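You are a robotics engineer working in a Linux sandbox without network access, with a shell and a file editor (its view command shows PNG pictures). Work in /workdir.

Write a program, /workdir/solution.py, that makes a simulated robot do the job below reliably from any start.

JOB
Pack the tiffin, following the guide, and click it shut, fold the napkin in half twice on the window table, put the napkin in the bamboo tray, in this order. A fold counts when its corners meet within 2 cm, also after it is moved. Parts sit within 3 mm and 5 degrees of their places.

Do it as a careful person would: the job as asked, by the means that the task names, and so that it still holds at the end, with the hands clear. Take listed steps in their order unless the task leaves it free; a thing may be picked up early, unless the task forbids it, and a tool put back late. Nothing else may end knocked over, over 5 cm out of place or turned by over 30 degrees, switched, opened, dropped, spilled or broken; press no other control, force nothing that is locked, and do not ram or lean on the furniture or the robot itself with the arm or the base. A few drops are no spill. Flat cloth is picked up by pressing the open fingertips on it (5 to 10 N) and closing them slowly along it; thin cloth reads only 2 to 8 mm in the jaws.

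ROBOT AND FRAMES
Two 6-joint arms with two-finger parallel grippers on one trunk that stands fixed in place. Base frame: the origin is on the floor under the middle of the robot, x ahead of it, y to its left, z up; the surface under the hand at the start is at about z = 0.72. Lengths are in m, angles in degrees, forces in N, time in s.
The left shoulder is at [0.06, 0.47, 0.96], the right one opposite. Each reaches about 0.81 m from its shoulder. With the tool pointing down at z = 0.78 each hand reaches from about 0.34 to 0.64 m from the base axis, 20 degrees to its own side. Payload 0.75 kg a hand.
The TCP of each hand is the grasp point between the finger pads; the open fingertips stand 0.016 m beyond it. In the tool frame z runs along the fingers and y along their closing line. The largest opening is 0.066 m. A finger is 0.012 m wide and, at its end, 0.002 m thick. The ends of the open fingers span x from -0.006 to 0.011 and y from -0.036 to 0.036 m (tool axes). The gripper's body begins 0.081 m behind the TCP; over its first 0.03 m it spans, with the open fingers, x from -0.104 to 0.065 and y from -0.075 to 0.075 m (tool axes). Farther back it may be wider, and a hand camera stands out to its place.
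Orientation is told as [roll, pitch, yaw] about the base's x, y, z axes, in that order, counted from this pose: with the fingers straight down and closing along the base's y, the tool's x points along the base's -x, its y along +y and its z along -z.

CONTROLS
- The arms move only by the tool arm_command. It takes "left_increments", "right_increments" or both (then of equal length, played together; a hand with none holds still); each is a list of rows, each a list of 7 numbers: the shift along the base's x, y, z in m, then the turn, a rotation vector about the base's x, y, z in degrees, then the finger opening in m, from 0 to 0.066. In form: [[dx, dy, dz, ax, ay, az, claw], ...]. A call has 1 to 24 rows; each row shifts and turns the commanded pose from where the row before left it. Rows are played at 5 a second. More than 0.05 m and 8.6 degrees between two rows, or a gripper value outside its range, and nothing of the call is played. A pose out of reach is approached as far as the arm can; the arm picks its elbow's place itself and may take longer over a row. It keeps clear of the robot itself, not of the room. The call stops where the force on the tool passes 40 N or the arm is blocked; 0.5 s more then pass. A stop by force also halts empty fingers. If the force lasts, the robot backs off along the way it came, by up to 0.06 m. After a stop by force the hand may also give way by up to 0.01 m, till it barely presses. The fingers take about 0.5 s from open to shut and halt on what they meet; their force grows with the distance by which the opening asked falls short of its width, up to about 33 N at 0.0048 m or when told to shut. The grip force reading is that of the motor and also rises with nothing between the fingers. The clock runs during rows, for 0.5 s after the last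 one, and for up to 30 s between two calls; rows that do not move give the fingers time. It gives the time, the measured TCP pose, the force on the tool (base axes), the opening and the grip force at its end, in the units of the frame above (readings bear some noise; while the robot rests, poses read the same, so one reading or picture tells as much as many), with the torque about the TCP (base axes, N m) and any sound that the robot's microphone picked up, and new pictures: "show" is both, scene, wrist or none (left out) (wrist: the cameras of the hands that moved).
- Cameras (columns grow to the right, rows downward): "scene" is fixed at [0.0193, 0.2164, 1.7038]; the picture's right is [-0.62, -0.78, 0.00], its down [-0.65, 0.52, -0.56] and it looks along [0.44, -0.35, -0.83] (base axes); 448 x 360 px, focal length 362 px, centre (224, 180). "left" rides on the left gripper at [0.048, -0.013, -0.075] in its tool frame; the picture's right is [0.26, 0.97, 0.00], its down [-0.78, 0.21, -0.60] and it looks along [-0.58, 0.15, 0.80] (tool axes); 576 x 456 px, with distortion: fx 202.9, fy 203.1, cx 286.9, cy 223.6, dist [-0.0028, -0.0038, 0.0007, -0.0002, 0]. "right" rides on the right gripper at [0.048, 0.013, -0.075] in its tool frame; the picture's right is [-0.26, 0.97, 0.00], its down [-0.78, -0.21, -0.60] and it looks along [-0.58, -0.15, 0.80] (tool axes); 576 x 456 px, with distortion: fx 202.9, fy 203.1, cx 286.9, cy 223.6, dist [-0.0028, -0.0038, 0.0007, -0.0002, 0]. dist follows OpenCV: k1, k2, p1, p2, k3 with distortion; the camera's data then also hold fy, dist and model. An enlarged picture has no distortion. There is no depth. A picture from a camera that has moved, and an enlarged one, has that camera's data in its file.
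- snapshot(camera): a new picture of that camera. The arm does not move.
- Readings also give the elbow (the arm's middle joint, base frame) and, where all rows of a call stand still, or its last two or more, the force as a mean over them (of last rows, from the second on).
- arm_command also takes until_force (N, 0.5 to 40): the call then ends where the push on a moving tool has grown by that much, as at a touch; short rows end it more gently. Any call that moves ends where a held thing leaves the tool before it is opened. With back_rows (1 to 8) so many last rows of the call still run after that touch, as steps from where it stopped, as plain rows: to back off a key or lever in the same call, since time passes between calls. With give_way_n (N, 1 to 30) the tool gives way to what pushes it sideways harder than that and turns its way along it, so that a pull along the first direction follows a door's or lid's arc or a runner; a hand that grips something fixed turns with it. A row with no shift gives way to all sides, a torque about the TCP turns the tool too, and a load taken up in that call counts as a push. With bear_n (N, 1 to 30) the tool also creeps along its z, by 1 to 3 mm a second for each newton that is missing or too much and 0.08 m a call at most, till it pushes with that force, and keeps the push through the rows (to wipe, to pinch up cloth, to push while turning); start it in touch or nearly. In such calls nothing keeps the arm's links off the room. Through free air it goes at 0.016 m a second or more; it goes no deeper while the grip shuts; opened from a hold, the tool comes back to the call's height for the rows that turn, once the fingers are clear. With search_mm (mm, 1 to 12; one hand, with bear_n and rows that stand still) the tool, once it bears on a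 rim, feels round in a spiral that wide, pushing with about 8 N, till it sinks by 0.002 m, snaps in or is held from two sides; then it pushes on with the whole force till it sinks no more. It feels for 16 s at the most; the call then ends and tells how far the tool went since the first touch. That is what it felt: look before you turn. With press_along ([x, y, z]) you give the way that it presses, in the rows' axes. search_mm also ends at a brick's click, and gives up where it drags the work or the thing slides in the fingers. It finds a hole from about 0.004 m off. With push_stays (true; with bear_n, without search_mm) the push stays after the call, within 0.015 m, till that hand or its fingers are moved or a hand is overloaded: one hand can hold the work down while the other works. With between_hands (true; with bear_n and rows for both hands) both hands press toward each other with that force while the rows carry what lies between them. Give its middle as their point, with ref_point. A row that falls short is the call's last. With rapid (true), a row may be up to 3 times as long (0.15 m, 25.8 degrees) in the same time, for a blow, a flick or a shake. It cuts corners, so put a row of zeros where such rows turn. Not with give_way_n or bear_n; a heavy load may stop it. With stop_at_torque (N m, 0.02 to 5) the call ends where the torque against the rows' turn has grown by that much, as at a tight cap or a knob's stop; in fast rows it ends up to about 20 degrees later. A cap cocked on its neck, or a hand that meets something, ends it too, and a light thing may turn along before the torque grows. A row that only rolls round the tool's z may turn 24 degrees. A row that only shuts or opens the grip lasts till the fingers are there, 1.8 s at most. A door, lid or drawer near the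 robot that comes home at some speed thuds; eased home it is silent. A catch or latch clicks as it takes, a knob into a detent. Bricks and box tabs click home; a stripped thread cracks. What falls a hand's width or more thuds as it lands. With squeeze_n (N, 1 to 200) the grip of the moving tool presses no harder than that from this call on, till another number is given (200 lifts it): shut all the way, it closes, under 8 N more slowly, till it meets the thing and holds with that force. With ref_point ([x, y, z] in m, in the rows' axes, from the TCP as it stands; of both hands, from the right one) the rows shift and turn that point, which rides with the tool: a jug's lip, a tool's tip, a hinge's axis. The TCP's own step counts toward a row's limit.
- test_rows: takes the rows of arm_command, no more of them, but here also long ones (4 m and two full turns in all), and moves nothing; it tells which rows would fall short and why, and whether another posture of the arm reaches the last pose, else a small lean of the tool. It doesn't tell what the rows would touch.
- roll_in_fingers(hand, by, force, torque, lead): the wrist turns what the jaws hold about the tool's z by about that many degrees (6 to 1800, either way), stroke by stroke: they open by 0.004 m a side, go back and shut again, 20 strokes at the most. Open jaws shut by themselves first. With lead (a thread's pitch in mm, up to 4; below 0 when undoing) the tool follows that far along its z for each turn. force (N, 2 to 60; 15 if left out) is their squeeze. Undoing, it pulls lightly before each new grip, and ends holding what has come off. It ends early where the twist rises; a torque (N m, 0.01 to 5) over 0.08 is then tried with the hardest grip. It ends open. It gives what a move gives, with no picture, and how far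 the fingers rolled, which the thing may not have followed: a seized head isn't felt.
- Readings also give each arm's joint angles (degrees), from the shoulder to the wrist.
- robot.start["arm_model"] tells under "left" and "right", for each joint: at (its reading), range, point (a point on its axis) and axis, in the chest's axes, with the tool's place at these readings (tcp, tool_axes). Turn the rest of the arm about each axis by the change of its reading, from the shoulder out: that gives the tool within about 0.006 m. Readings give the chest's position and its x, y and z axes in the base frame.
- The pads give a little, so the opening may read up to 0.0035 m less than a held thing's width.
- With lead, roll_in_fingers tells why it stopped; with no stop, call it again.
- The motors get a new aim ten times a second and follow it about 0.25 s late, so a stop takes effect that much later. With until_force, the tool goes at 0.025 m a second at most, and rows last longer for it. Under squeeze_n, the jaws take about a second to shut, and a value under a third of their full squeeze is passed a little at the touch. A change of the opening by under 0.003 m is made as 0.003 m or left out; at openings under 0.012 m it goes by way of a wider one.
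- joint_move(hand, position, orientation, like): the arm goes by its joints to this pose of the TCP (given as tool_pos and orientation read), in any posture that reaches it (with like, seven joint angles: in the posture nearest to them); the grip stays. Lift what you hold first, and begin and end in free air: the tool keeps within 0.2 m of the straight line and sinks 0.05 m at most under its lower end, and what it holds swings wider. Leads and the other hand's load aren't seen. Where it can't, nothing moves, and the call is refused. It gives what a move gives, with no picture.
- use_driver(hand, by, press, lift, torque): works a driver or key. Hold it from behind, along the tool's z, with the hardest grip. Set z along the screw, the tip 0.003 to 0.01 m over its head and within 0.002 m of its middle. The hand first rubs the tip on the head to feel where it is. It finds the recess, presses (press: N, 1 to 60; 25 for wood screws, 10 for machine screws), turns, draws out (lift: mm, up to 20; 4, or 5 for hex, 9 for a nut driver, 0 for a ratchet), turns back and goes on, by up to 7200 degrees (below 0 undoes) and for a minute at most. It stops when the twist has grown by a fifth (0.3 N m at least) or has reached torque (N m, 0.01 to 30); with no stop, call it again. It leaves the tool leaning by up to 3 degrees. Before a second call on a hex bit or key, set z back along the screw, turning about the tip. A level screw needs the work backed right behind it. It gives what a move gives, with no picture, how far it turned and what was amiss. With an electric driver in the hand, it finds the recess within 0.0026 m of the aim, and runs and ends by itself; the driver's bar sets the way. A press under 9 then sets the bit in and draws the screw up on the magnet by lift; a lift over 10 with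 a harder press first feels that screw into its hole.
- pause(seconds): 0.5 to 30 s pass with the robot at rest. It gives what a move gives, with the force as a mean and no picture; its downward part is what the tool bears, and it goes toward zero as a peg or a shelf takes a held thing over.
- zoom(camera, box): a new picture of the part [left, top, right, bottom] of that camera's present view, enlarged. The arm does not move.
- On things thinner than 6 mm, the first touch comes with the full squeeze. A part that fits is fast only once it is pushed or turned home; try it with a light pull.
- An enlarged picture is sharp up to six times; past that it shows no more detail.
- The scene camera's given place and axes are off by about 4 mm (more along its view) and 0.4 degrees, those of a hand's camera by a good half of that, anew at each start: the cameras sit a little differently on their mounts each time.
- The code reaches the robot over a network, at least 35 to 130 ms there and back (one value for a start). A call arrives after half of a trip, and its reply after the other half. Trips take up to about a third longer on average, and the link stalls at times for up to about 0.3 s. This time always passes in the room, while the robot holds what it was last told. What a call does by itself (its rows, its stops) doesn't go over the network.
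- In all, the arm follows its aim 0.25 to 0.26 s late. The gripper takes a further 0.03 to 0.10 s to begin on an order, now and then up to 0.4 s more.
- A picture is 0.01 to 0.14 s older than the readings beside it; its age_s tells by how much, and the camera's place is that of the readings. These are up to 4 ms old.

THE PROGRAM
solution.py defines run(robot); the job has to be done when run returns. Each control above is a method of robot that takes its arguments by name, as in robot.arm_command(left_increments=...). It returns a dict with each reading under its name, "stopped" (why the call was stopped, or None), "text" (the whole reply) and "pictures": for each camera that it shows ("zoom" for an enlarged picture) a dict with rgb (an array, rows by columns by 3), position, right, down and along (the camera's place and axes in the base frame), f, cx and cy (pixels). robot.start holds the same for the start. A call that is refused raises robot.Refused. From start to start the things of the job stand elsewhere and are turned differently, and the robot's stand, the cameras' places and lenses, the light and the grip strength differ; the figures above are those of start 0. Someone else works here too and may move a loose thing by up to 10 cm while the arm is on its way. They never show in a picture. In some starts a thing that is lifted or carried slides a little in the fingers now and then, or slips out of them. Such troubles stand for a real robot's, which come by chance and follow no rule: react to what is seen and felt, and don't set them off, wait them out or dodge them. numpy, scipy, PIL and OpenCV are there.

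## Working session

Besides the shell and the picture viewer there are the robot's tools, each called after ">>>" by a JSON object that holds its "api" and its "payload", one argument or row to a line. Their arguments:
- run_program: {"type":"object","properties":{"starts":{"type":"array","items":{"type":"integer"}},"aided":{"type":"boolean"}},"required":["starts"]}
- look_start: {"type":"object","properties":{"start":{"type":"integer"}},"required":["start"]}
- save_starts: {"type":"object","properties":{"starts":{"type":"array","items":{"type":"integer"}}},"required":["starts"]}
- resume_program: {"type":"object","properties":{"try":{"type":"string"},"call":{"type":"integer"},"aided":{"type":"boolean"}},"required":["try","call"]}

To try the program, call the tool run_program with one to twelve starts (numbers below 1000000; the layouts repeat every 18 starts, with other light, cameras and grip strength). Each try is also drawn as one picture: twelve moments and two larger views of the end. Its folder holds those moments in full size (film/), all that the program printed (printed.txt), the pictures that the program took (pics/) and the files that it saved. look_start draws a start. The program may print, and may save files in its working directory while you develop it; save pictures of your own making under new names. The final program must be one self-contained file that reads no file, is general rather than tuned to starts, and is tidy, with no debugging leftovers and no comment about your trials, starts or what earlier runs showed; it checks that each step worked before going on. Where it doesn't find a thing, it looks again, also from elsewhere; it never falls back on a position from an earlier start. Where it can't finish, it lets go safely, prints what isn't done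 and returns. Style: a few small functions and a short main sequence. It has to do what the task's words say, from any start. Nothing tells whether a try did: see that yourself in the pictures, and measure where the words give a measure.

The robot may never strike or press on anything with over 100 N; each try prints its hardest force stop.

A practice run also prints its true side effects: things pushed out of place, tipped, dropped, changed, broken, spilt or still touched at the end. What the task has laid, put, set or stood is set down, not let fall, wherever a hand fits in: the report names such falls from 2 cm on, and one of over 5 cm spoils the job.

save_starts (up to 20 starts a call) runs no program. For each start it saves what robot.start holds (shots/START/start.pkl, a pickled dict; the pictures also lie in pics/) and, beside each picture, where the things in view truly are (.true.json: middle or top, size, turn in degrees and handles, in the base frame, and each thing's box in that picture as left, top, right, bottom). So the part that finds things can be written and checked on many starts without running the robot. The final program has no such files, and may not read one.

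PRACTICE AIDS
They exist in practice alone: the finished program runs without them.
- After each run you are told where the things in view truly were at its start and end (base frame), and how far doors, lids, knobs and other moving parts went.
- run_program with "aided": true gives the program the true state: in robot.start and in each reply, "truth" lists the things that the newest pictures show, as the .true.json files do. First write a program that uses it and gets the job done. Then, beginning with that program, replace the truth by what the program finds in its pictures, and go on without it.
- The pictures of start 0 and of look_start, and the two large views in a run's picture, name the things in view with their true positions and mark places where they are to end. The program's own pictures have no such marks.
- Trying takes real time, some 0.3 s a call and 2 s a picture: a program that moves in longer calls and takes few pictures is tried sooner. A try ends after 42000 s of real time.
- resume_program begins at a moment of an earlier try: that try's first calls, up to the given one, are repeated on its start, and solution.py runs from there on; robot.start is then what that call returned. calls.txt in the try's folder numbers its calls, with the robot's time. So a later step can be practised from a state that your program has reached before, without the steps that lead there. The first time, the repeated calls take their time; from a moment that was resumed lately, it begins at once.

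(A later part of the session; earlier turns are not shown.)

```bash
cd /workdir && cp src/70_napkin.py old/70_napkin_W.py; for f in runs/17[12]_*/printed.txt; do echo $f | cut -c6-16 | tr '\n' ' '; grep -o "end .* set" $f | sed 's/far //g' | cut -c1-110; done; python3 - <<'E'
import cv2,glob,numpy as np
rows=[]
for s in (66,257,82):
    fs=sorted(glob.glob('/workdir/runs/226_start%d/pics/*_left.png'%s),key=lambda f:int(f.split('/')[-1].split('_')[0]))
    rows.append(np.hstack([cv2.resize(cv2.imread(f)[:380,:480],(300,238)) for f in (fs[-8],fs[-7],fs[-6],fs[-5],fs[-3])]))
cv2.imwrite('/workdir/a.png',np.vstack(rows))
E
```

```text
171_start66 end 5 w1.9 [448,155] -50 d98 [448,156] -49 d78 [448,157] -49 d49 moved [6,-1] b19 set
171_start67 end 13 w2.4 [455,166] -51 d89 [459,168] -52 d81 [460,168] -52 d48 moved [1,-6] b17 set
171_start68 end -2 w1.9 [450,147] -54 d98 [450,147] -54 d78 [450,147] -54 d47 moved [5,-5] b17 set
171_start69 end 1 w2.2 [481,165] -49 d101 [482,166] -51 d79 [480,165] -51 d48 moved [3,-1] b15 set
171_start70 end -6 w1.9 [455,142] -56 d105 [455,141] -56 d79 [455,141] -56 d48 moved [3,-8] b15 set
171_start71 end 14 w1.8 [455,163] -54 d86 [456,163] -55 d79 [455,163] -55 d48 moved [1,-6] b19 set
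171_start72 end 2 w3.4 end 8 w8.1 [465,164] -53 d97 [465,145] -62 d97 [466,144] -62 d49 moved [3,-8] b13 set
171_start73 end 0 w2.3 [450,153] -53 d99 [451,153] -54 d81 [450,153] -54 d46 moved [2,-2] b17 set
171_start74 end -4 w3.9 end 4 w6.9 [467,162] -50 d97 [472,151] -57 d91 [471,151] -57 d47 moved [3,-4] b13 set
171_start81 end -4 w2.1 [455,150] -52 d94 [455,150] -51 d79 [455,151] -51 d48 moved [4,-5] b17 set
172_start69 end 1 w2.2 [452,162] -52 d91 [451,160] -51 d80 [451,161] -51 d47 moved [2,-5] b19 set
172_start70 end -5 w4.1 end 1 w7.0 [455,155] -54 d92 [458,149] -57 d86 [459,149] -57 d48 moved [5,-8] b15 set
172_start75 end -1 w2.6 [463,142] -57 d110 [463,142] -57 d79 [462,142] -57 d48 moved [5,-14] b13 set
172_start76 end 6 w7.3 [467,153] -57 d106 [475,134] -69 d99 [475,133] -69 d49 moved [6,-7] b7 set
172_start77 end 2 w9.0 [454,141] -59 d106 [457,135] -65 d87 [458,134] -65 d50 moved [2,-7] b13 set
172_start78 end 1 w7.5 [446,145] -55 d104 [446,145] -55 d80 [448,140] -55 d54 moved [5,-3] b17 set
172_start79 end 1 w2.0 [467,143] -57 d111 [472,134] -63 d89 [472,133] -63 d48 moved [1,-10] b9 set
172_start80 end 0 w2.2 [447,159] -54 d91 [447,159] -55 d80 [446,158] -55 d48 moved [1,-6] b19 set
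172_start82 end 2 w2.2 [487,151] -52 d116 [497,132] -63 d99 [499,130] -63 d51 moved [2,-7] b2 set
172_start83 end 16 w2.0 [477,162] -50 d104 [480,165] -49 d79 [480,165] -49 d48 moved [3,-8] b15 set
```

View /workdir/a.png

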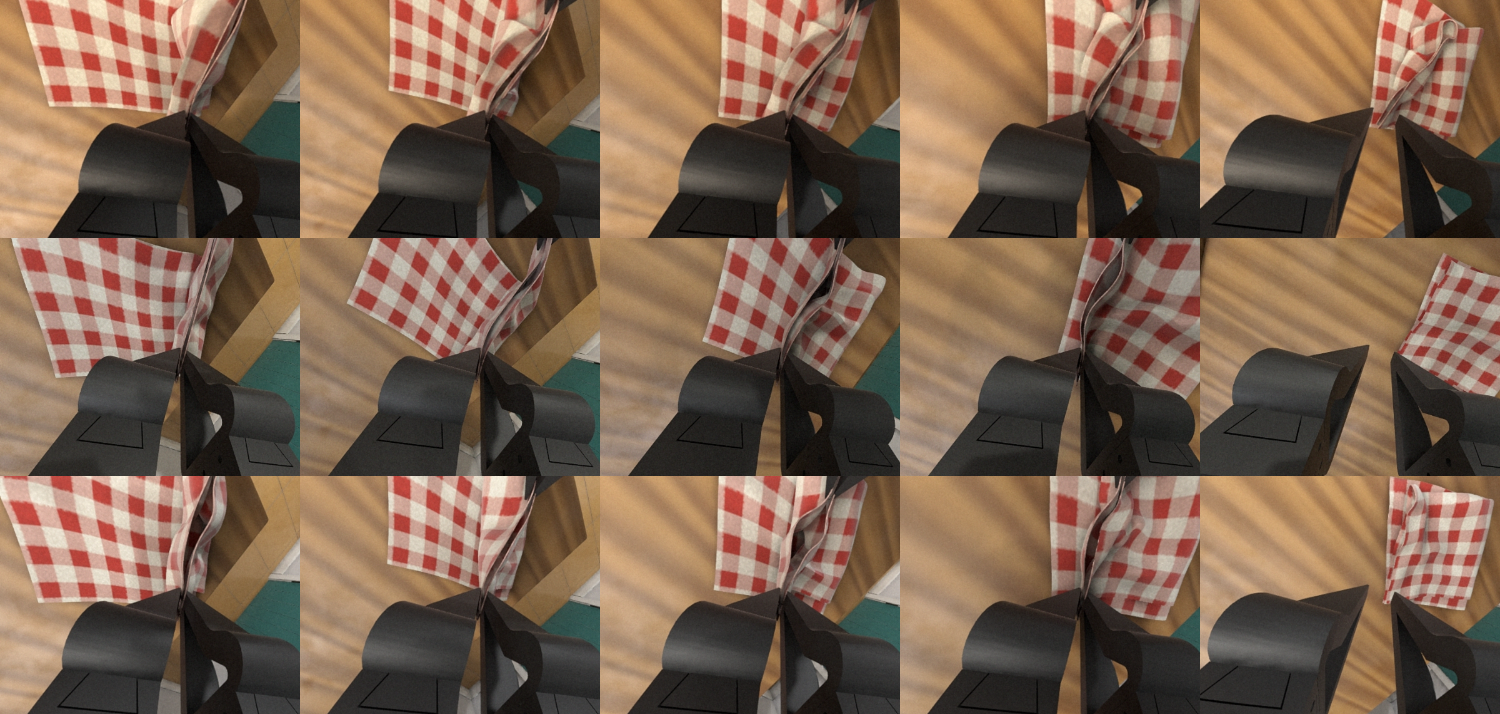

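```bash
cd /workdir && cat > t90.py <<'E'
def run(robot):
    d=resumed(robot,''); L,R=d.L,d.R; d.stage=3; near=d.board[0]-TABLE_EDGE
    bench=Bench(R,d.board); t=d.true('bamboo tray')[0]; bench.things=[Thing('tray',at(mine(d,t['centre']),.749),0)]
    box,_=survey(L,np.array([.37,.14,TABLE_Z])); fetch_napkin(L,R,box,near); stow_napkin(bench)
E
cat t_common.py t_h.py t_tif.py t90.py > t.py && ./build.sh t.py && echo "[{'FROM':'226_start66'},{'FROM':'226_start72'}]" > var.txt && echo -n 0 > k.txt; tail -1 runs/226_start66/calls.txt; tail -1 runs/226_start72/calls.txt; diff <(sed -n '/^def pinch_faces/,/^def hand_over/p;/^LIFT/p;/^DESCENT/p' runs/172_start69/solution.py) <(sed -n '/^def pinch_faces/,/^def hand_over/p;/^LIFT/p;/^DESCENT/p' old/70_napkin_U.py) | cut -c1-170
```

```text
196 309.4 s snapshot
197 289.1 s snapshot
2c2
< DESCENT = ((0, 0.07, 0.25, 0.24), (0.013, 0.038, 0.31, 0.24), (0.017, 0.007, 0.36, 0.14))   # inward, height, lean, lag
---
> DESCENT = ((0, 0.07, 0.25, 0.24), (0.013, 0.038, 0.31, 0.24), (0.019, 0.007, 0.36, 0.14))   # inward, height, lean, lag
103c103
<         spot = beside(far, way, -0.01 - height, inward)               # on this slope the flap neither pleats nor drags
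---
>         spot = beside(far, way, -0.008 - height, inward)              # on this slope the flap neither pleats nor drags
```

>>> {"api": "resume_program", "payload": {
  "try": "226_start66",
  "call": 196,
  "aided": true
}}

```text
start 66: the program ran to its end; ended at 434 s after 69 calls; force stops 0; side effects: none; picture: runs/227_start66/film.png
truly, at the start (base frame, m): yellow rice tin middle [0.53, -0.465, 0.752], turned -90.0 degrees; roti roll middle [0.294, -0.465, 0.739], turned 0.0 degrees; roti roll middle [0.354, -0.465, 0.739], turned 0.0 degrees; roti roll middle [0.414, -0.465, 0.739], turned 0.0 degrees; laddoo sweet middle [0.501, -0.255, 0.747], turned -90.0 degrees; laddoo sweet middle [0.501, -0.33, 0.747], turned -90.0 degrees; laddoo sweet middle [0.558, -0.212, 0.747], turned 65.0 degrees; laddoo sweet middle [0.587, -0.304, 0.747], turned -101.0 degrees; red tiffin tin middle [0.335, -0.602, 0.752], turned -90.0 degrees; green tiffin tin middle [0.42, -0.728, 0.755], turned -90.0 degrees; tiffin lid middle [0.52, -0.615, 0.744], turned -90.0 degrees; napkin middle [0.392, 0.16, 0.72], its own corners [[0.261, 0.299, 0.721], [0.253, 0.039, 0.721], [0.516, 0.027, 0.721], [0.524, 0.287, 0.722]], 100% lying open; tray top [0.367, -0.292, 0.733], turned -90.0 degrees; blue board middle [0.435, -0.49, 0.724], turned -90.0 degrees; bamboo tray middle [0.367, -0.292, 0.739], turned -90.0 degrees
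truly, at the end (base frame, m): yellow rice tin middle [0.53, -0.465, 0.752], turned -90.0 degrees; roti roll middle [0.294, -0.465, 0.739], turned 0.0 degrees; roti roll middle [0.354, -0.465, 0.739], turned 0.0 degrees; roti roll middle [0.414, -0.465, 0.739], turned 0.0 degrees; laddoo sweet middle [0.501, -0.255, 0.747], turned -90.0 degrees; laddoo sweet middle [0.501, -0.33, 0.747], turned -90.0 degrees; laddoo sweet middle [0.558, -0.212, 0.747], turned 65.0 degrees; laddoo sweet middle [0.587, -0.304, 0.747], turned -101.0 degrees; red tiffin tin middle [0.335, -0.602, 0.752], turned -90.0 degrees; green tiffin tin middle [0.42, -0.728, 0.755], turned -90.0 degrees; tiffin lid middle [0.52, -0.615, 0.744], turned -90.0 degrees; napkin middle [0.379, -0.268, 0.739], its own corners [[0.314, -0.218, 0.74], [0.317, -0.212, 0.734], [0.318, -0.211, 0.734], [0.322, -0.214, 0.739]], 26% lying open; tray top [0.367, -0.292, 0.733], turned -90.0 degrees; bamboo tray middle [0.367, -0.292, 0.739], turned -90.0 degrees; blue board middle [0.435, -0.49, 0.724], turned -90.0 degrees; tiffin guide middle [0.761, -0.485, 0.853], turned -86.0 degrees
box [377,129] 126 [120,134] table 302 0.5 15 slid [-8,7] face 3.8 M8 before M8 passed 3.0 M9 tray [0,-3] 0.96 laid M15 TRAY [[-6,4,6],[-3,-4,5]] MAX 10 [12,24,0] 0.26 t=428
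in tray [131,123] [-14,-23]
```

```bash
cd /workdir && python3 - <<'E'
p='src/70_napkin.py'; s=open(p).read()
def rep(a,b):
    global s
    assert s.count(a)==1,a
    s=s.replace(a,b)
rep("(0.124, 0.125, 0.7)","(0.124, 0.135, 0.7)")
rep("-0.008 - height, inward)  ","-0.01 - height, inward)   ")
rep("(0.019, 0.007, 0.36, 0.14)","(0.018, 0.007, 0.36, 0.14)")
open(p,'w').write(s)
E
./final.sh && python3 unused.py; ./final.sh >/dev/null; diff old/final_204.py solution.py | grep '^>' | cut -c1-170; cp solution.py old/final_228.py
```

```text
0
1866 solution.py
undefined []
unused globals []
long 6 163
> LIFT = ((0.007, 0.04, 0.1), (0.054, 0.1, 0.4), (0.092, 0.156, 0.7), (0.124, 0.135, 0.7), (0.116, 0.1, 0.6), (0.089, 0.07, 0.25))
> BEND = 0.015                                   # the slack that the held corner needs to stand upright
> DESCENT = ((0, 0.07, 0.25, 0.24), (0.013, 0.038, 0.31, 0.24), (0.018, 0.007, 0.36, 0.14))   # inward, height, lean, lag
>             return sweep({arm: [pose(ahead + BEND * share, 0.005, 1.45 - 1.15 * share) for share in (0, 0.5, 1)]}, 0.01)
>     """Press on the far end and draw the napkin back on to the table. The held corner follows clear of it, or its layers shift."""
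>     held = beside(goal, SECOND_WAY, STUB + BEND, INSET)
>     ends = {right: (held + 0.99 * turn((SECOND_WAY - way) * UP) @ (right.tip - left.tip), hand_pose(np.pi / 2, 0.1, np.pi / 2)),
>             left: (held, hand_pose(SECOND_WAY + np.pi / 2, 0.25, SECOND_WAY))}
>         rows, rises = {}, {right: 0, left: TABLE_Z + 0.03 - left.tip[2]}   # the push sinks both hands
>             rows[arm] = [[*at(pos - arm.pos, rises[arm]) / 6, *np.degrees(turn_between(arm.rot, rot)) / 6, arm.opening]] * 6
>         spot = beside(far, way, -0.01 - height, inward)               # on this slope the flap neither pleats nor drags
>     draw_back(left, right, corner, way, beside(np.array([max(near + 0.017, 0.292), 0.113, 0]), SECOND_WAY, 0, -NAPKIN / 2))
>     way, corner = SECOND_WAY, beside(left.tip, SECOND_WAY, -STUB - BEND, -INSET)
```

>>> {"api": "run_program", "payload": {
  "starts": [270,271,272,273,274,275,276,277,278,279,280,281]
}}

```text
start 270: the program ran to its end; ended at 943 s after 718 calls; force stops 0; side effects: none; picture: runs/228_start270/film.png
truly, at the start (base frame, m): yellow rice tin middle [0.53, -0.465, 0.752], turned -90.0 degrees; roti roll middle [0.294, -0.465, 0.739], turned 0.0 degrees; roti roll middle [0.437, -0.562, 0.739], turned -176.0 degrees; roti roll middle [0.414, -0.465, 0.739], turned 0.0 degrees; laddoo sweet middle [0.501, -0.255, 0.747], turned -90.0 degrees; laddoo sweet middle [0.496, -0.31, 0.747], turned 172.0 degrees; laddoo sweet middle [0.563, -0.206, 0.747], turned -82.0 degrees; laddoo sweet middle [0.587, -0.339, 0.747], turned 156.0 degrees; red tiffin tin middle [0.335, -0.602, 0.752], turned -90.0 degrees; green tiffin tin middle [0.42, -0.728, 0.755], turned -90.0 degrees; tiffin lid middle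 [0.52, -0.615, 0.744], turned -90.0 degrees; napkin middle [0.421, 0.065, 0.72], its own corners [[0.334, 0.235, 0.721], [0.253, -0.012, 0.721], [0.502, -0.097, 0.721], [0.582, 0.15, 0.722]], 100% lying open; tray top [0.367, -0.292, 0.733], turned -90.0 degrees; bamboo tray middle [0.367, -0.292, 0.739], turned -90.0 degrees; blue board middle [0.435, -0.49, 0.724], turned -90.0 degrees
truly, at the end (base frame, m): yellow rice tin middle [0.531, -0.463, 0.752], turned -89.0 degrees; red tiffin tin middle [0.531, -0.463, 0.792], turned -90.0 degrees; green tiffin tin middle [0.531, -0.463, 0.835], turned -88.0 degrees; tiffin lid middle [0.531, -0.463, 0.871], turned -90.0 degrees; napkin middle [0.375, -0.288, 0.737], its own corners [[0.311, -0.232, 0.734], [0.322, -0.219, 0.734], [0.323, -0.219, 0.734], [0.319, -0.225, 0.736]], 28% lying open; tray top [0.367, -0.292, 0.733], turned -90.0 degrees; bamboo tray middle [0.367, -0.292, 0.739], turned -90.0 degrees; blue board middle [0.435, -0.49, 0.724], turned -90.0 degrees

start 271: the program ran to its end; ended at 895 s after 660 calls; force stops 0; side effects: none; picture: runs/228_start271/film.png
truly, at the start (base frame, m): yellow rice tin middle [0.578, -0.411, 0.752], turned -90.0 degrees; roti roll middle [0.342, -0.412, 0.739], turned 0.0 degrees; roti roll middle [0.402, -0.412, 0.739], turned 0.0 degrees; roti roll middle [0.455, -0.423, 0.739], turned 15.0 degrees; laddoo sweet middle [0.549, -0.202, 0.747], turned -90.0 degrees; laddoo sweet middle [0.549, -0.277, 0.747], turned -90.0 degrees; laddoo sweet middle [0.625, -0.17, 0.747], turned -158.0 degrees; laddoo sweet middle [0.641, -0.254, 0.747], turned -134.0 degrees; red tiffin tin middle [0.383, -0.549, 0.752], turned -90.0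 degrees; green tiffin tin middle [0.469, -0.675, 0.755], turned -90.0 degrees; tiffin lid middle [0.568, -0.562, 0.744], turned -90.0 degrees; napkin middle [0.452, 0.172, 0.72], its own corners [[0.339, 0.326, 0.721], [0.299, 0.069, 0.721], [0.558, 0.025, 0.721], [0.598, 0.282, 0.722]], 100% lying open; window table top [0.655, -0.4, 0.72], turned -90.0 degrees; tray top [0.415, -0.239, 0.733], turned -90.0 degrees; blue board middle [0.483, -0.437, 0.724], turned -90.0 degrees; bamboo tray middle [0.415, -0.239, 0.739], turned -90.0 degrees
truly, at the end (base frame, m): yellow rice tin middle [0.581, -0.41, 0.752], turned -91.0 degrees; red tiffin tin middle [0.581, -0.41, 0.792], turned -91.0 degrees; green tiffin tin middle [0.581, -0.41, 0.835], turned -91.0 degrees; tiffin lid middle [0.581, -0.41, 0.871], turned -90.0 degrees; napkin middle [0.418, -0.237, 0.737], its own corners [[0.357, -0.177, 0.735], [0.356, -0.171, 0.734], [0.353, -0.175, 0.734], [0.371, -0.168, 0.737]], 27% lying open; tray top [0.415, -0.239, 0.733], turned -90.0 degrees; bamboo tray middle [0.415, -0.239, 0.739], turned -90.0 degrees; blue board middle [0.483, -0.437, 0.724], turned -90.0 degrees

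start 272: the program ran to its end; ended at 998 s after 731 calls; force stops 0; side effects: none; picture: runs/228_start272/film.png
truly, at the start (base frame, m): yellow rice tin middle [0.575, -0.418, 0.752], turned -91.0 degrees; roti roll middle [0.344, -0.376, 0.739], turned 93.0 degrees; roti roll middle [0.358, -0.438, 0.739], turned -47.0 degrees; roti roll middle [0.462, -0.429, 0.739], turned -76.0 degrees; laddoo sweet middle [0.642, -0.199, 0.747], turned -9.0 degrees; laddoo sweet middle [0.55, -0.282, 0.747], turned -91.0 degrees; laddoo sweet middle [0.647, -0.094, 0.736], turned -139.0 degrees; laddoo sweet middle [0.645, -0.27, 0.747], turned 7.0 degrees; red tiffin tin middle [0.377, -0.55, 0.752], turned -91.0 degrees; green tiffin tin middle [0.459, -0.678, 0.755], turned -91.0 degrees; tiffin lid middle [0.561, -0.568, 0.744], turned -91.0 degrees; napkin middle [0.445, 0.134, 0.72], its own corners [[0.276, 0.224, 0.721], [0.351, -0.025, 0.721], [0.604, 0.047, 0.721], [0.529, 0.296, 0.722]], 100% lying open; tray top [0.417, -0.241, 0.733], turned -91.0 degrees; bamboo tray middle [0.417, -0.241, 0.739], turned -91.0 degrees; blue board middle [0.48, -0.441, 0.724], turned -91.0 degrees
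truly, at the end (base frame, m): yellow rice tin middle [0.578, -0.416, 0.752], turned -91.0 degrees; red tiffin tin middle [0.578, -0.416, 0.792], turned -90.0 degrees; green tiffin tin middle [0.578, -0.416, 0.835], turned -92.0 degrees; tiffin lid middle [0.578, -0.416, 0.871], turned -92.0 degrees; napkin middle [0.417, -0.221, 0.737], its own corners [[0.359, -0.155, 0.735], [0.361, -0.168, 0.734], [0.357, -0.158, 0.734], [0.358, -0.15, 0.734]], 27% lying open; tray top [0.417, -0.241, 0.733], turned -91.0 degrees; bamboo tray middle [0.417, -0.241, 0.739], turned -91.0 degrees; blue board middle [0.48, -0.441, 0.724], turned -91.0 degrees

start 273: the program ran to its end; ended at 1121 s after 900 calls; force stops 0; side effects: none; picture: runs/228_start273/film.png
truly, at the start (base frame, m): yellow rice tin middle [0.53, -0.465, 0.752], turned -90.0 degrees; roti roll middle [0.294, -0.465, 0.739], turned 0.0 degrees; roti roll middle [0.354, -0.465, 0.739], turned 0.0 degrees; roti roll middle [0.426, -0.442, 0.739], turned 148.0 degrees; laddoo sweet middle [0.501, -0.255, 0.747], turned -90.0 degrees; laddoo sweet middle [0.501, -0.33, 0.747], turned -90.0 degrees; laddoo sweet middle [0.593, -0.206, 0.747], turned 36.0 degrees; laddoo sweet middle [0.569, -0.33, 0.747], turned -90.0 degrees; red tiffin tin middle [0.335, -0.602, 0.752], turned -90.0 degrees; green tiffin tin middle [0.42, -0.728, 0.755], turned -90.0 degrees; tiffin lid middle [0.52, -0.615, 0.744], turned -90.0 degrees; napkin middle [0.433, 0.092, 0.72], its own corners [[0.309, 0.237, 0.721], [0.288, -0.022, 0.721], [0.55, -0.046, 0.721], [0.571, 0.213, 0.722]], 100% lying open; window table top [0.605, -0.45, 0.72], turned -90.0 degrees; tray top [0.367, -0.265, 0.733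], turned -88.0 degrees; bamboo tray middle [0.367, -0.265, 0.739], turned -88.0 degrees; blue board middle [0.435, -0.49, 0.724], turned -90.0 degrees
truly, at the end (base frame, m): yellow rice tin middle [0.523, -0.455, 0.752], turned -89.0 degrees; red tiffin tin middle [0.523, -0.455, 0.792], turned -88.0 degrees; green tiffin tin middle [0.523, -0.455, 0.835], turned -88.0 degrees; tiffin lid middle [0.523, -0.455, 0.871], turned -90.0 degrees; napkin middle [0.369, -0.258, 0.737], its own corners [[0.304, -0.199, 0.736], [0.312, -0.196, 0.734], [0.31, -0.195, 0.735], [0.311, -0.192, 0.736]], 26% lying open; tray top [0.365, -0.265, 0.733], turned -88.0 degrees; bamboo tray middle [0.365, -0.265, 0.739], turned -88.0 degrees; blue board middle [0.435, -0.49, 0.724], turned -90.0 degrees
laddoo: stopped in row 5 (right hand): the held thing left the tool; the commanded pose is now the measured one; trying again

start 274: the program ran to its end; ended at 886 s after 710 calls; force stops 0; side effects: none; picture: runs/228_start274/film.png
truly, at the start (base frame, m): yellow rice tin middle [0.528, -0.429, 0.752], turned -90.0 degrees; roti roll middle [0.309, -0.409, 0.739], turned 97.0 degrees; roti roll middle [0.431, -0.532, 0.739], turned -172.0 degrees; roti roll middle [0.412, -0.43, 0.739], turned 0.0 degrees; laddoo sweet middle [0.498, -0.219, 0.747], turned -90.0 degrees; laddoo sweet middle [0.498, -0.294, 0.747], turned -90.0 degrees; laddoo sweet middle [0.593, -0.217, 0.747], turned 163.0 degrees; laddoo sweet middle [0.593, -0.297, 0.747], turned -177.0 degrees; red tiffin tin middle [0.333, -0.567, 0.752], turned -90.0 degrees; green tiffin tin middle [0.419, -0.693, 0.755], turned -90.0 degrees; tiffin lid middle [0.518, -0.579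, 0.744], turned -90.0 degrees; napkin middle [0.361, 0.124, 0.72], its own corners [[0.215, 0.247, 0.721], [0.236, -0.013, 0.721], [0.498, 0.005, 0.721], [0.477, 0.264, 0.722]], 100% lying open; window table top [0.605, -0.45, 0.72], turned -90.0 degrees; tray top [0.364, -0.257, 0.733], turned -90.0 degrees; bamboo tray middle [0.364, -0.257, 0.739], turned -90.0 degrees; blue board middle [0.433, -0.455, 0.724], turned -90.0 degrees
truly, at the end (base frame, m): yellow rice tin middle [0.531, -0.431, 0.752], turned -90.0 degrees; red tiffin tin middle [0.531, -0.431, 0.792], turned -89.0 degrees; green tiffin tin middle [0.531, -0.431, 0.835], turned -89.0 degrees; tiffin lid middle [0.531, -0.431, 0.871], turned -90.0 degrees; napkin middle [0.363, -0.243, 0.737], its own corners [[0.304, -0.186, 0.736], [0.298, -0.186, 0.734], [0.296, -0.182, 0.735], [0.305, -0.181, 0.736]], 27% lying open; window table top [0.605, -0.45, 0.72], turned -90.0 degrees; tray top [0.364, -0.257, 0.733], turned -90.0 degrees; bamboo tray middle [0.364, -0.257, 0.739], turned -90.0 degrees; blue board middle [0.433, -0.455, 0.724], turned -90.0 degrees

start 275: the program ran to its end; ended at 928 s after 727 calls; force stops 0; side effects: none; picture: runs/228_start275/film.png
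truly, at the start (base frame, m): yellow rice tin middle [0.549, -0.444, 0.752], turned -105.0 degrees; roti roll middle [0.294, -0.465, 0.739], turned 0.0 degrees; roti roll middle [0.353, -0.445, 0.739], turned -95.0 degrees; roti roll middle [0.414, -0.465, 0.739], turned 0.0 degrees; laddoo sweet middle [0.514, -0.217, 0.747], turned 164.0 degrees; laddoo sweet middle [0.501, -0.33, 0.747], turned -90.0 degrees; laddoo sweet middle [0.569, -0.255, 0.747], turned -90.0 degrees; laddoo sweet middle [0.599, -0.312, 0.747], turned -76.0 degrees; red tiffin tin middle [0.335, -0.602, 0.752], turned -90.0 degrees; green tiffin tin middle [0.42, -0.728, 0.755], turned -90.0 degrees; tiffin lid middle [0.52, -0.615, 0.744], turned -90.0 degrees; napkin middle [0.371, 0.098, 0.72], its own corners [[0.254, 0.249, 0.721], [0.221, -0.009, 0.721], [0.481, -0.046, 0.721], [0.514, 0.212, 0.722]], 100% lying open; tray top [0.367, -0.292, 0.733], turned -90.0 degrees; bamboo tray middle [0.367, -0.292, 0.739], turned -90.0 degrees; blue board middle [0.435, -0.49, 0.724], turned -90.0 degrees
truly, at the end (base frame, m): yellow rice tin middle [0.555, -0.443, 0.752], turned -105.0 degrees; red tiffin tin middle [0.555, -0.443, 0.792], turned -89.0 degrees; green tiffin tin middle [0.555, -0.443, 0.835], turned -88.0 degrees; tiffin lid middle [0.555, -0.443, 0.871], turned -90.0 degrees; napkin middle [0.37, -0.288, 0.739], its own corners [[0.31, -0.23, 0.735], [0.312, -0.223, 0.734], [0.313, -0.222, 0.734], [0.319, -0.222, 0.736]], 27% lying open; tray top [0.367, -0.292, 0.733], turned -90.0 degrees; bamboo tray middle [0.367, -0.292, 0.739], turned -90.0 degrees; blue board middle [0.435, -0.49, 0.724], turned -90.0 degrees

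start 276: the program ran to its end; ended at 903 s after 703 calls; force stops 0; side effects: none; picture: runs/228_start276/film.png
truly, at the start (base frame, m): yellow rice tin middle [0.53, -0.465, 0.752], turned -90.0 degrees; roti roll middle [0.302, -0.484, 0.739], turned -146.0 degrees; roti roll middle [0.354, -0.465, 0.739], turned 0.0 degrees; roti roll middle [0.414, -0.465, 0.739], turned 0.0 degrees; laddoo sweet middle [0.501, -0.255, 0.747], turned -90.0 degrees; laddoo sweet middle [0.501, -0.33, 0.747], turned -90.0 degrees; laddoo sweet middle [0.569, -0.255, 0.747], turned -90.0 degrees; laddoo sweet middle [0.569, -0.33, 0.747], turned -90.0 degrees; red tiffin tin middle [0.335, -0.602, 0.752], turned -90.0 degrees; green tiffin tin middle [0.42, -0.728, 0.755], turned -90.0 degrees; tiffin lid middle [0.52, -0.615, 0.744], turned -90.0 degrees; napkin middle [0.429, 0.079, 0.72], its own corners [[0.319, 0.235, 0.721], [0.274, -0.021, 0.721], [0.532, -0.07, 0.721], [0.577, 0.186, 0.722]], 100% lying open; window table top [0.605, -0.45, 0.72], turned -90.0 degrees; tray top [0.367, -0.292, 0.733], turned -90.0 degrees; bamboo tray middle [0.367, -0.292, 0.739], turned -90.0 degrees; blue board middle [0.435, -0.49, 0.724], turned -90.0 degrees
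truly, at the end (base frame, m): yellow rice tin middle [0.535, -0.469, 0.752], turned -92.0 degrees; red tiffin tin middle [0.535, -0.469, 0.792], turned -91.0 degrees; green tiffin tin middle [0.535, -0.469, 0.835], turned -91.0 degrees; tiffin lid middle [0.535, -0.469, 0.871], turned -90.0 degrees; napkin middle [0.366, -0.283, 0.739], its own corners [[0.312, -0.219, 0.736], [0.31, -0.219, 0.734], [0.311, -0.219, 0.734], [0.316, -0.214, 0.736]], 26% lying open; tray top [0.367, -0.292, 0.733], turned -90.0 degrees; bamboo tray middle [0.367, -0.292, 0.739], turned -90.0 degrees; blue board middle [0.435, -0.49, 0.724], turned -90.0 degrees

start 277: the program ran to its end; ended at 881 s after 673 calls; force stops 0; side effects: none; picture: runs/228_start277/film.png
truly, at the start (base frame, m): yellow rice tin middle [0.525, -0.463, 0.752], turned -90.0 degrees; roti roll middle [0.289, -0.462, 0.739], turned 0.0 degrees; roti roll middle [0.339, -0.478, 0.739], turned -157.0 degrees; roti roll middle [0.409, -0.462, 0.739], turned 0.0 degrees; laddoo sweet middle [0.497, -0.253, 0.747], turned -90.0 degrees; laddoo sweet middle [0.497, -0.328, 0.747], turned -90.0 degrees; laddoo sweet middle [0.565, -0.253, 0.747], turned -90.0 degrees; laddoo sweet middle [0.565, -0.328, 0.747], turned -90.0 degrees; red tiffin tin middle [0.329, -0.599, 0.752], turned -90.0 degrees; green tiffin tin middle [0.414, -0.725, 0.755], turned -90.0 degrees; tiffin lid middle [0.514, -0.613, 0.744], turned -90.0 degrees; napkin middle [0.403, 0.103, 0.72], its own corners [[0.305, 0.267, 0.721], [0.24, 0.015, 0.721], [0.494, -0.054, 0.721], [0.559, 0.198, 0.722]], 100% lying open; tray top [0.363, -0.289, 0.733], turned -90.0 degrees; bamboo tray middle [0.363,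 -0.289, 0.739], turned -90.0 degrees; blue board middle [0.43, -0.488, 0.724], turned -90.0 degrees
truly, at the end (base frame, m): yellow rice tin middle [0.526, -0.462, 0.752], turned -92.0 degrees; red tiffin tin middle [0.526, -0.462, 0.792], turned -91.0 degrees; green tiffin tin middle [0.526, -0.462, 0.835], turned -88.0 degrees; tiffin lid middle [0.526, -0.462, 0.871], turned -91.0 degrees; napkin middle [0.369, -0.283, 0.737], its own corners [[0.305, -0.224, 0.735], [0.313, -0.219, 0.734], [0.312, -0.219, 0.734], [0.313, -0.216, 0.736]], 26% lying open; tray top [0.363, -0.289, 0.733], turned -90.0 degrees; bamboo tray middle [0.363, -0.289, 0.739], turned -90.0 degrees; blue board middle [0.43, -0.488, 0.724], turned -90.0 degrees

start 278: the program ran to its end; ended at 933 s after 751 calls; force stops 0; side effects: none; picture: runs/228_start278/film.png
truly, at the start (base frame, m): yellow rice tin middle [0.53, -0.465, 0.752], turned -90.0 degrees; roti roll middle [0.286, -0.484, 0.739], turned 3.0 degrees; roti roll middle [0.354, -0.465, 0.739], turned 0.0 degrees; roti roll middle [0.414, -0.465, 0.739], turned 0.0 degrees; laddoo sweet middle [0.456, -0.22, 0.747], turned -20.0 degrees; laddoo sweet middle [0.501, -0.33, 0.747], turned -90.0 degrees; laddoo sweet middle [0.566, -0.212, 0.747], turned 37.0 degrees; laddoo sweet middle [0.534, -0.274, 0.747], turned 173.0 degrees; red tiffin tin middle [0.335, -0.602, 0.752], turned -90.0 degrees; green tiffin tin middle [0.42, -0.728, 0.755], turned -90.0 degrees; tiffin lid middle [0.52, -0.615, 0.744], turned -90.0 degrees; napkin middle [0.398, 0.098, 0.72], its own corners [[0.26, 0.229, 0.721], [0.266, -0.031, 0.721], [0.529, -0.029, 0.721], [0.523, 0.231, 0.722]], 100%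 lying open; tray top [0.314, -0.304, 0.733], turned -88.0 degrees; bamboo tray middle [0.314, -0.304, 0.739], turned -88.0 degrees; blue board middle [0.435, -0.49, 0.724], turned -90.0 degrees
truly, at the end (base frame, m): yellow rice tin middle [0.531, -0.465, 0.752], turned -90.0 degrees; red tiffin tin middle [0.531, -0.465, 0.792], turned -90.0 degrees; green tiffin tin middle [0.531, -0.465, 0.835], turned -90.0 degrees; tiffin lid middle [0.531, -0.465, 0.871], turned -90.0 degrees; napkin middle [0.324, -0.293, 0.737], its own corners [[0.252, -0.244, 0.737], [0.258, -0.243, 0.734], [0.257, -0.241, 0.735], [0.252, -0.236, 0.736]], 27% lying open; tray top [0.314, -0.304, 0.733], turned -88.0 degrees; bamboo tray middle [0.314, -0.304, 0.739], turned -88.0 degrees; blue board middle [0.435, -0.49, 0.724], turned -90.0 degrees

start 279: the program ran to its end; ended at 1037 s after 782 calls; force stops 0; side effects: none; picture: runs/228_start279/film.png
truly, at the start (base frame, m): yellow rice tin middle [0.588, -0.419, 0.752], turned 166.0 degrees; roti roll middle [0.339, -0.383, 0.739], turned 4.0 degrees; roti roll middle [0.419, -0.394, 0.739], turned -11.0 degrees; roti roll middle [0.465, -0.408, 0.739], turned 0.0 degrees; laddoo sweet middle [0.704, -0.141, 0.736], turned 84.0 degrees; laddoo sweet middle [0.553, -0.274, 0.747], turned -90.0 degrees; laddoo sweet middle [0.622, -0.199, 0.747], turned -90.0 degrees; laddoo sweet middle [0.64, -0.269, 0.747], turned -55.0 degrees; red tiffin tin middle [0.385, -0.545, 0.752], turned -90.0 degrees; green tiffin tin middle [0.469, -0.671, 0.755], turned -90.0 degrees; tiffin lid middle [0.57, -0.559, 0.744], turned -90.0 degrees; napkin middle [0.445, 0.154, 0.72], its own corners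 [[0.348, 0.318, 0.721], [0.282, 0.067, 0.721], [0.536, -0.003, 0.721], [0.601, 0.248, 0.722]], 100% lying open; tray top [0.419, -0.235, 0.733], turned -90.0 degrees; blue board middle [0.486, -0.433, 0.724], turned -90.0 degrees; bamboo tray middle [0.419, -0.235, 0.739], turned -90.0 degrees
truly, at the end (base frame, m): yellow rice tin middle [0.594, -0.42, 0.752], turned 166.0 degrees; red tiffin tin middle [0.594, -0.42, 0.792], turned -91.0 degrees; green tiffin tin middle [0.594, -0.42, 0.835], turned -90.0 degrees; tiffin lid middle [0.594, -0.42, 0.871], turned -91.0 degrees; napkin middle [0.412, -0.267, 0.745], its own corners [[0.509, -0.211, 0.734], [0.445, -0.161, 0.734], [0.464, -0.298, 0.734], [0.423, -0.247, 0.734]], 34% lying open; tray top [0.42, -0.235, 0.733], turned -90.0 degrees; bamboo tray middle [0.42, -0.235, 0.739], turned -90.0 degrees; blue board middle [0.486, -0.433, 0.724], turned -90.0 degrees
napkin: the napkin's edge is not in sight; trying again
Not done: put the napkin in the tray (the napkin does not lie folded in the tray)

start 280: the program ran to its end; ended at 934 s after 703 calls; force stops 0; side effects: none; picture: runs/228_start280/film.png
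truly, at the start (base frame, m): yellow rice tin middle [0.535, -0.452, 0.752], turned -88.0 degrees; roti roll middle [0.299, -0.459, 0.739], turned 2.0 degrees; roti roll middle [0.359, -0.457, 0.739], turned 2.0 degrees; roti roll middle [0.406, -0.439, 0.739], turned 9.0 degrees; laddoo sweet middle [0.5, -0.243, 0.747], turned -88.0 degrees; laddoo sweet middle [0.512, -0.302, 0.747], turned 120.0 degrees; laddoo sweet middle [0.584, -0.214, 0.747], turned -130.0 degrees; laddoo sweet middle [0.574, -0.297, 0.747], turned 79.0 degrees; red tiffin tin middle [0.343, -0.595, 0.752], turned -88.0 degrees; green tiffin tin middle [0.432, -0.718, 0.755], turned -88.0 degrees; tiffin lid middle [0.529, -0.603, 0.744], turned -88.0 degrees; napkin middle [0.437, 0.136, 0.72], its own corners [[0.295, 0.264, 0.721], [0.307, 0.004, 0.721], [0.57, 0.013, 0.721], [0.558, 0.272, 0.722]], 100% lying open; tray top [0.367, -0.284, 0.733], turned -88.0 degrees; blue board middle [0.44, -0.48, 0.724], turned -88.0 degrees; bamboo tray middle [0.367, -0.284, 0.739], turned -88.0 degrees
truly, at the end (base frame, m): yellow rice tin middle [0.537, -0.452, 0.752], turned -89.0 degrees; red tiffin tin middle [0.537, -0.452, 0.792], turned -89.0 degrees; green tiffin tin middle [0.537, -0.452, 0.835], turned -88.0 degrees; tiffin lid middle [0.537, -0.452, 0.871], turned -88.0 degrees; napkin middle [0.366, -0.277, 0.738], its own corners [[0.31, -0.216, 0.751], [0.319, -0.222, 0.733], [0.308, -0.215, 0.75], [0.315, -0.212, 0.749]], 26% lying open; tray top [0.368, -0.284, 0.733], turned -88.0 degrees; bamboo tray middle [0.368, -0.284, 0.739], turned -88.0 degrees; blue board middle [0.441, -0.48, 0.724], turned -88.0 degrees

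start 281: the program ran to its end; ended at 960 s after 764 calls; force stops 0; side effects: none; picture: runs/228_start281/film.png
truly, at the start (base frame, m): yellow rice tin middle [0.526, -0.452, 0.752], turned -93.0 degrees; roti roll middle [0.298, -0.412, 0.739], turned 3.0 degrees; roti roll middle [0.35, -0.441, 0.739], turned -3.0 degrees; roti roll middle [0.411, -0.469, 0.739], turned -149.0 degrees; laddoo sweet middle [0.513, -0.22, 0.747], turned 91.0 degrees; laddoo sweet middle [0.508, -0.284, 0.747], turned -31.0 degrees; laddoo sweet middle [0.577, -0.244, 0.747], turned -93.0 degrees; laddoo sweet middle [0.572, -0.319, 0.747], turned -93.0 degrees; red tiffin tin middle [0.323, -0.577, 0.752], turned -93.0 degrees; green tiffin tin middle [0.4, -0.708, 0.755], turned -93.0 degrees; tiffin lid middle [0.507, -0.601, 0.744], turned -93.0 degrees; napkin middle [0.433, 0.131, 0.72], its own corners [[0.308, 0.275, 0.721], [0.289, 0.016, 0.721], [0.551, -0.007, 0.721], [0.57, 0.253, 0.722]], 100% lying open; window table top [0.605, -0.45, 0.72], turned -90.0 degrees; tray top [0.373, -0.269, 0.733], turned -93.0 degrees; bamboo tray middle [0.373, -0.269, 0.739], turned -93.0 degrees; blue board middle [0.429, -0.471, 0.724], turned -93.0 degrees
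truly, at the end (base frame, m): yellow rice tin middle [0.531, -0.451, 0.752], turned -94.0 degrees; red tiffin tin middle [0.531, -0.451, 0.792], turned -93.0 degrees; green tiffin tin middle [0.531, -0.451, 0.835], turned -95.0 degrees; tiffin lid middle [0.531, -0.451, 0.871], turned -93.0 degrees; napkin middle [0.373, -0.268, 0.738], its own corners [[0.334, -0.203, 0.74], [0.332, -0.196, 0.734], [0.32, -0.192, 0.734], [0.32, -0.198, 0.74]], 29% lying open; tray top [0.373, -0.269, 0.733], turned -93.0 degrees; bamboo tray middle [0.373, -0.269, 0.739], turned -93.0 degrees; blue board middle [0.429, -0.471, 0.724], turned -93.0 degrees
```

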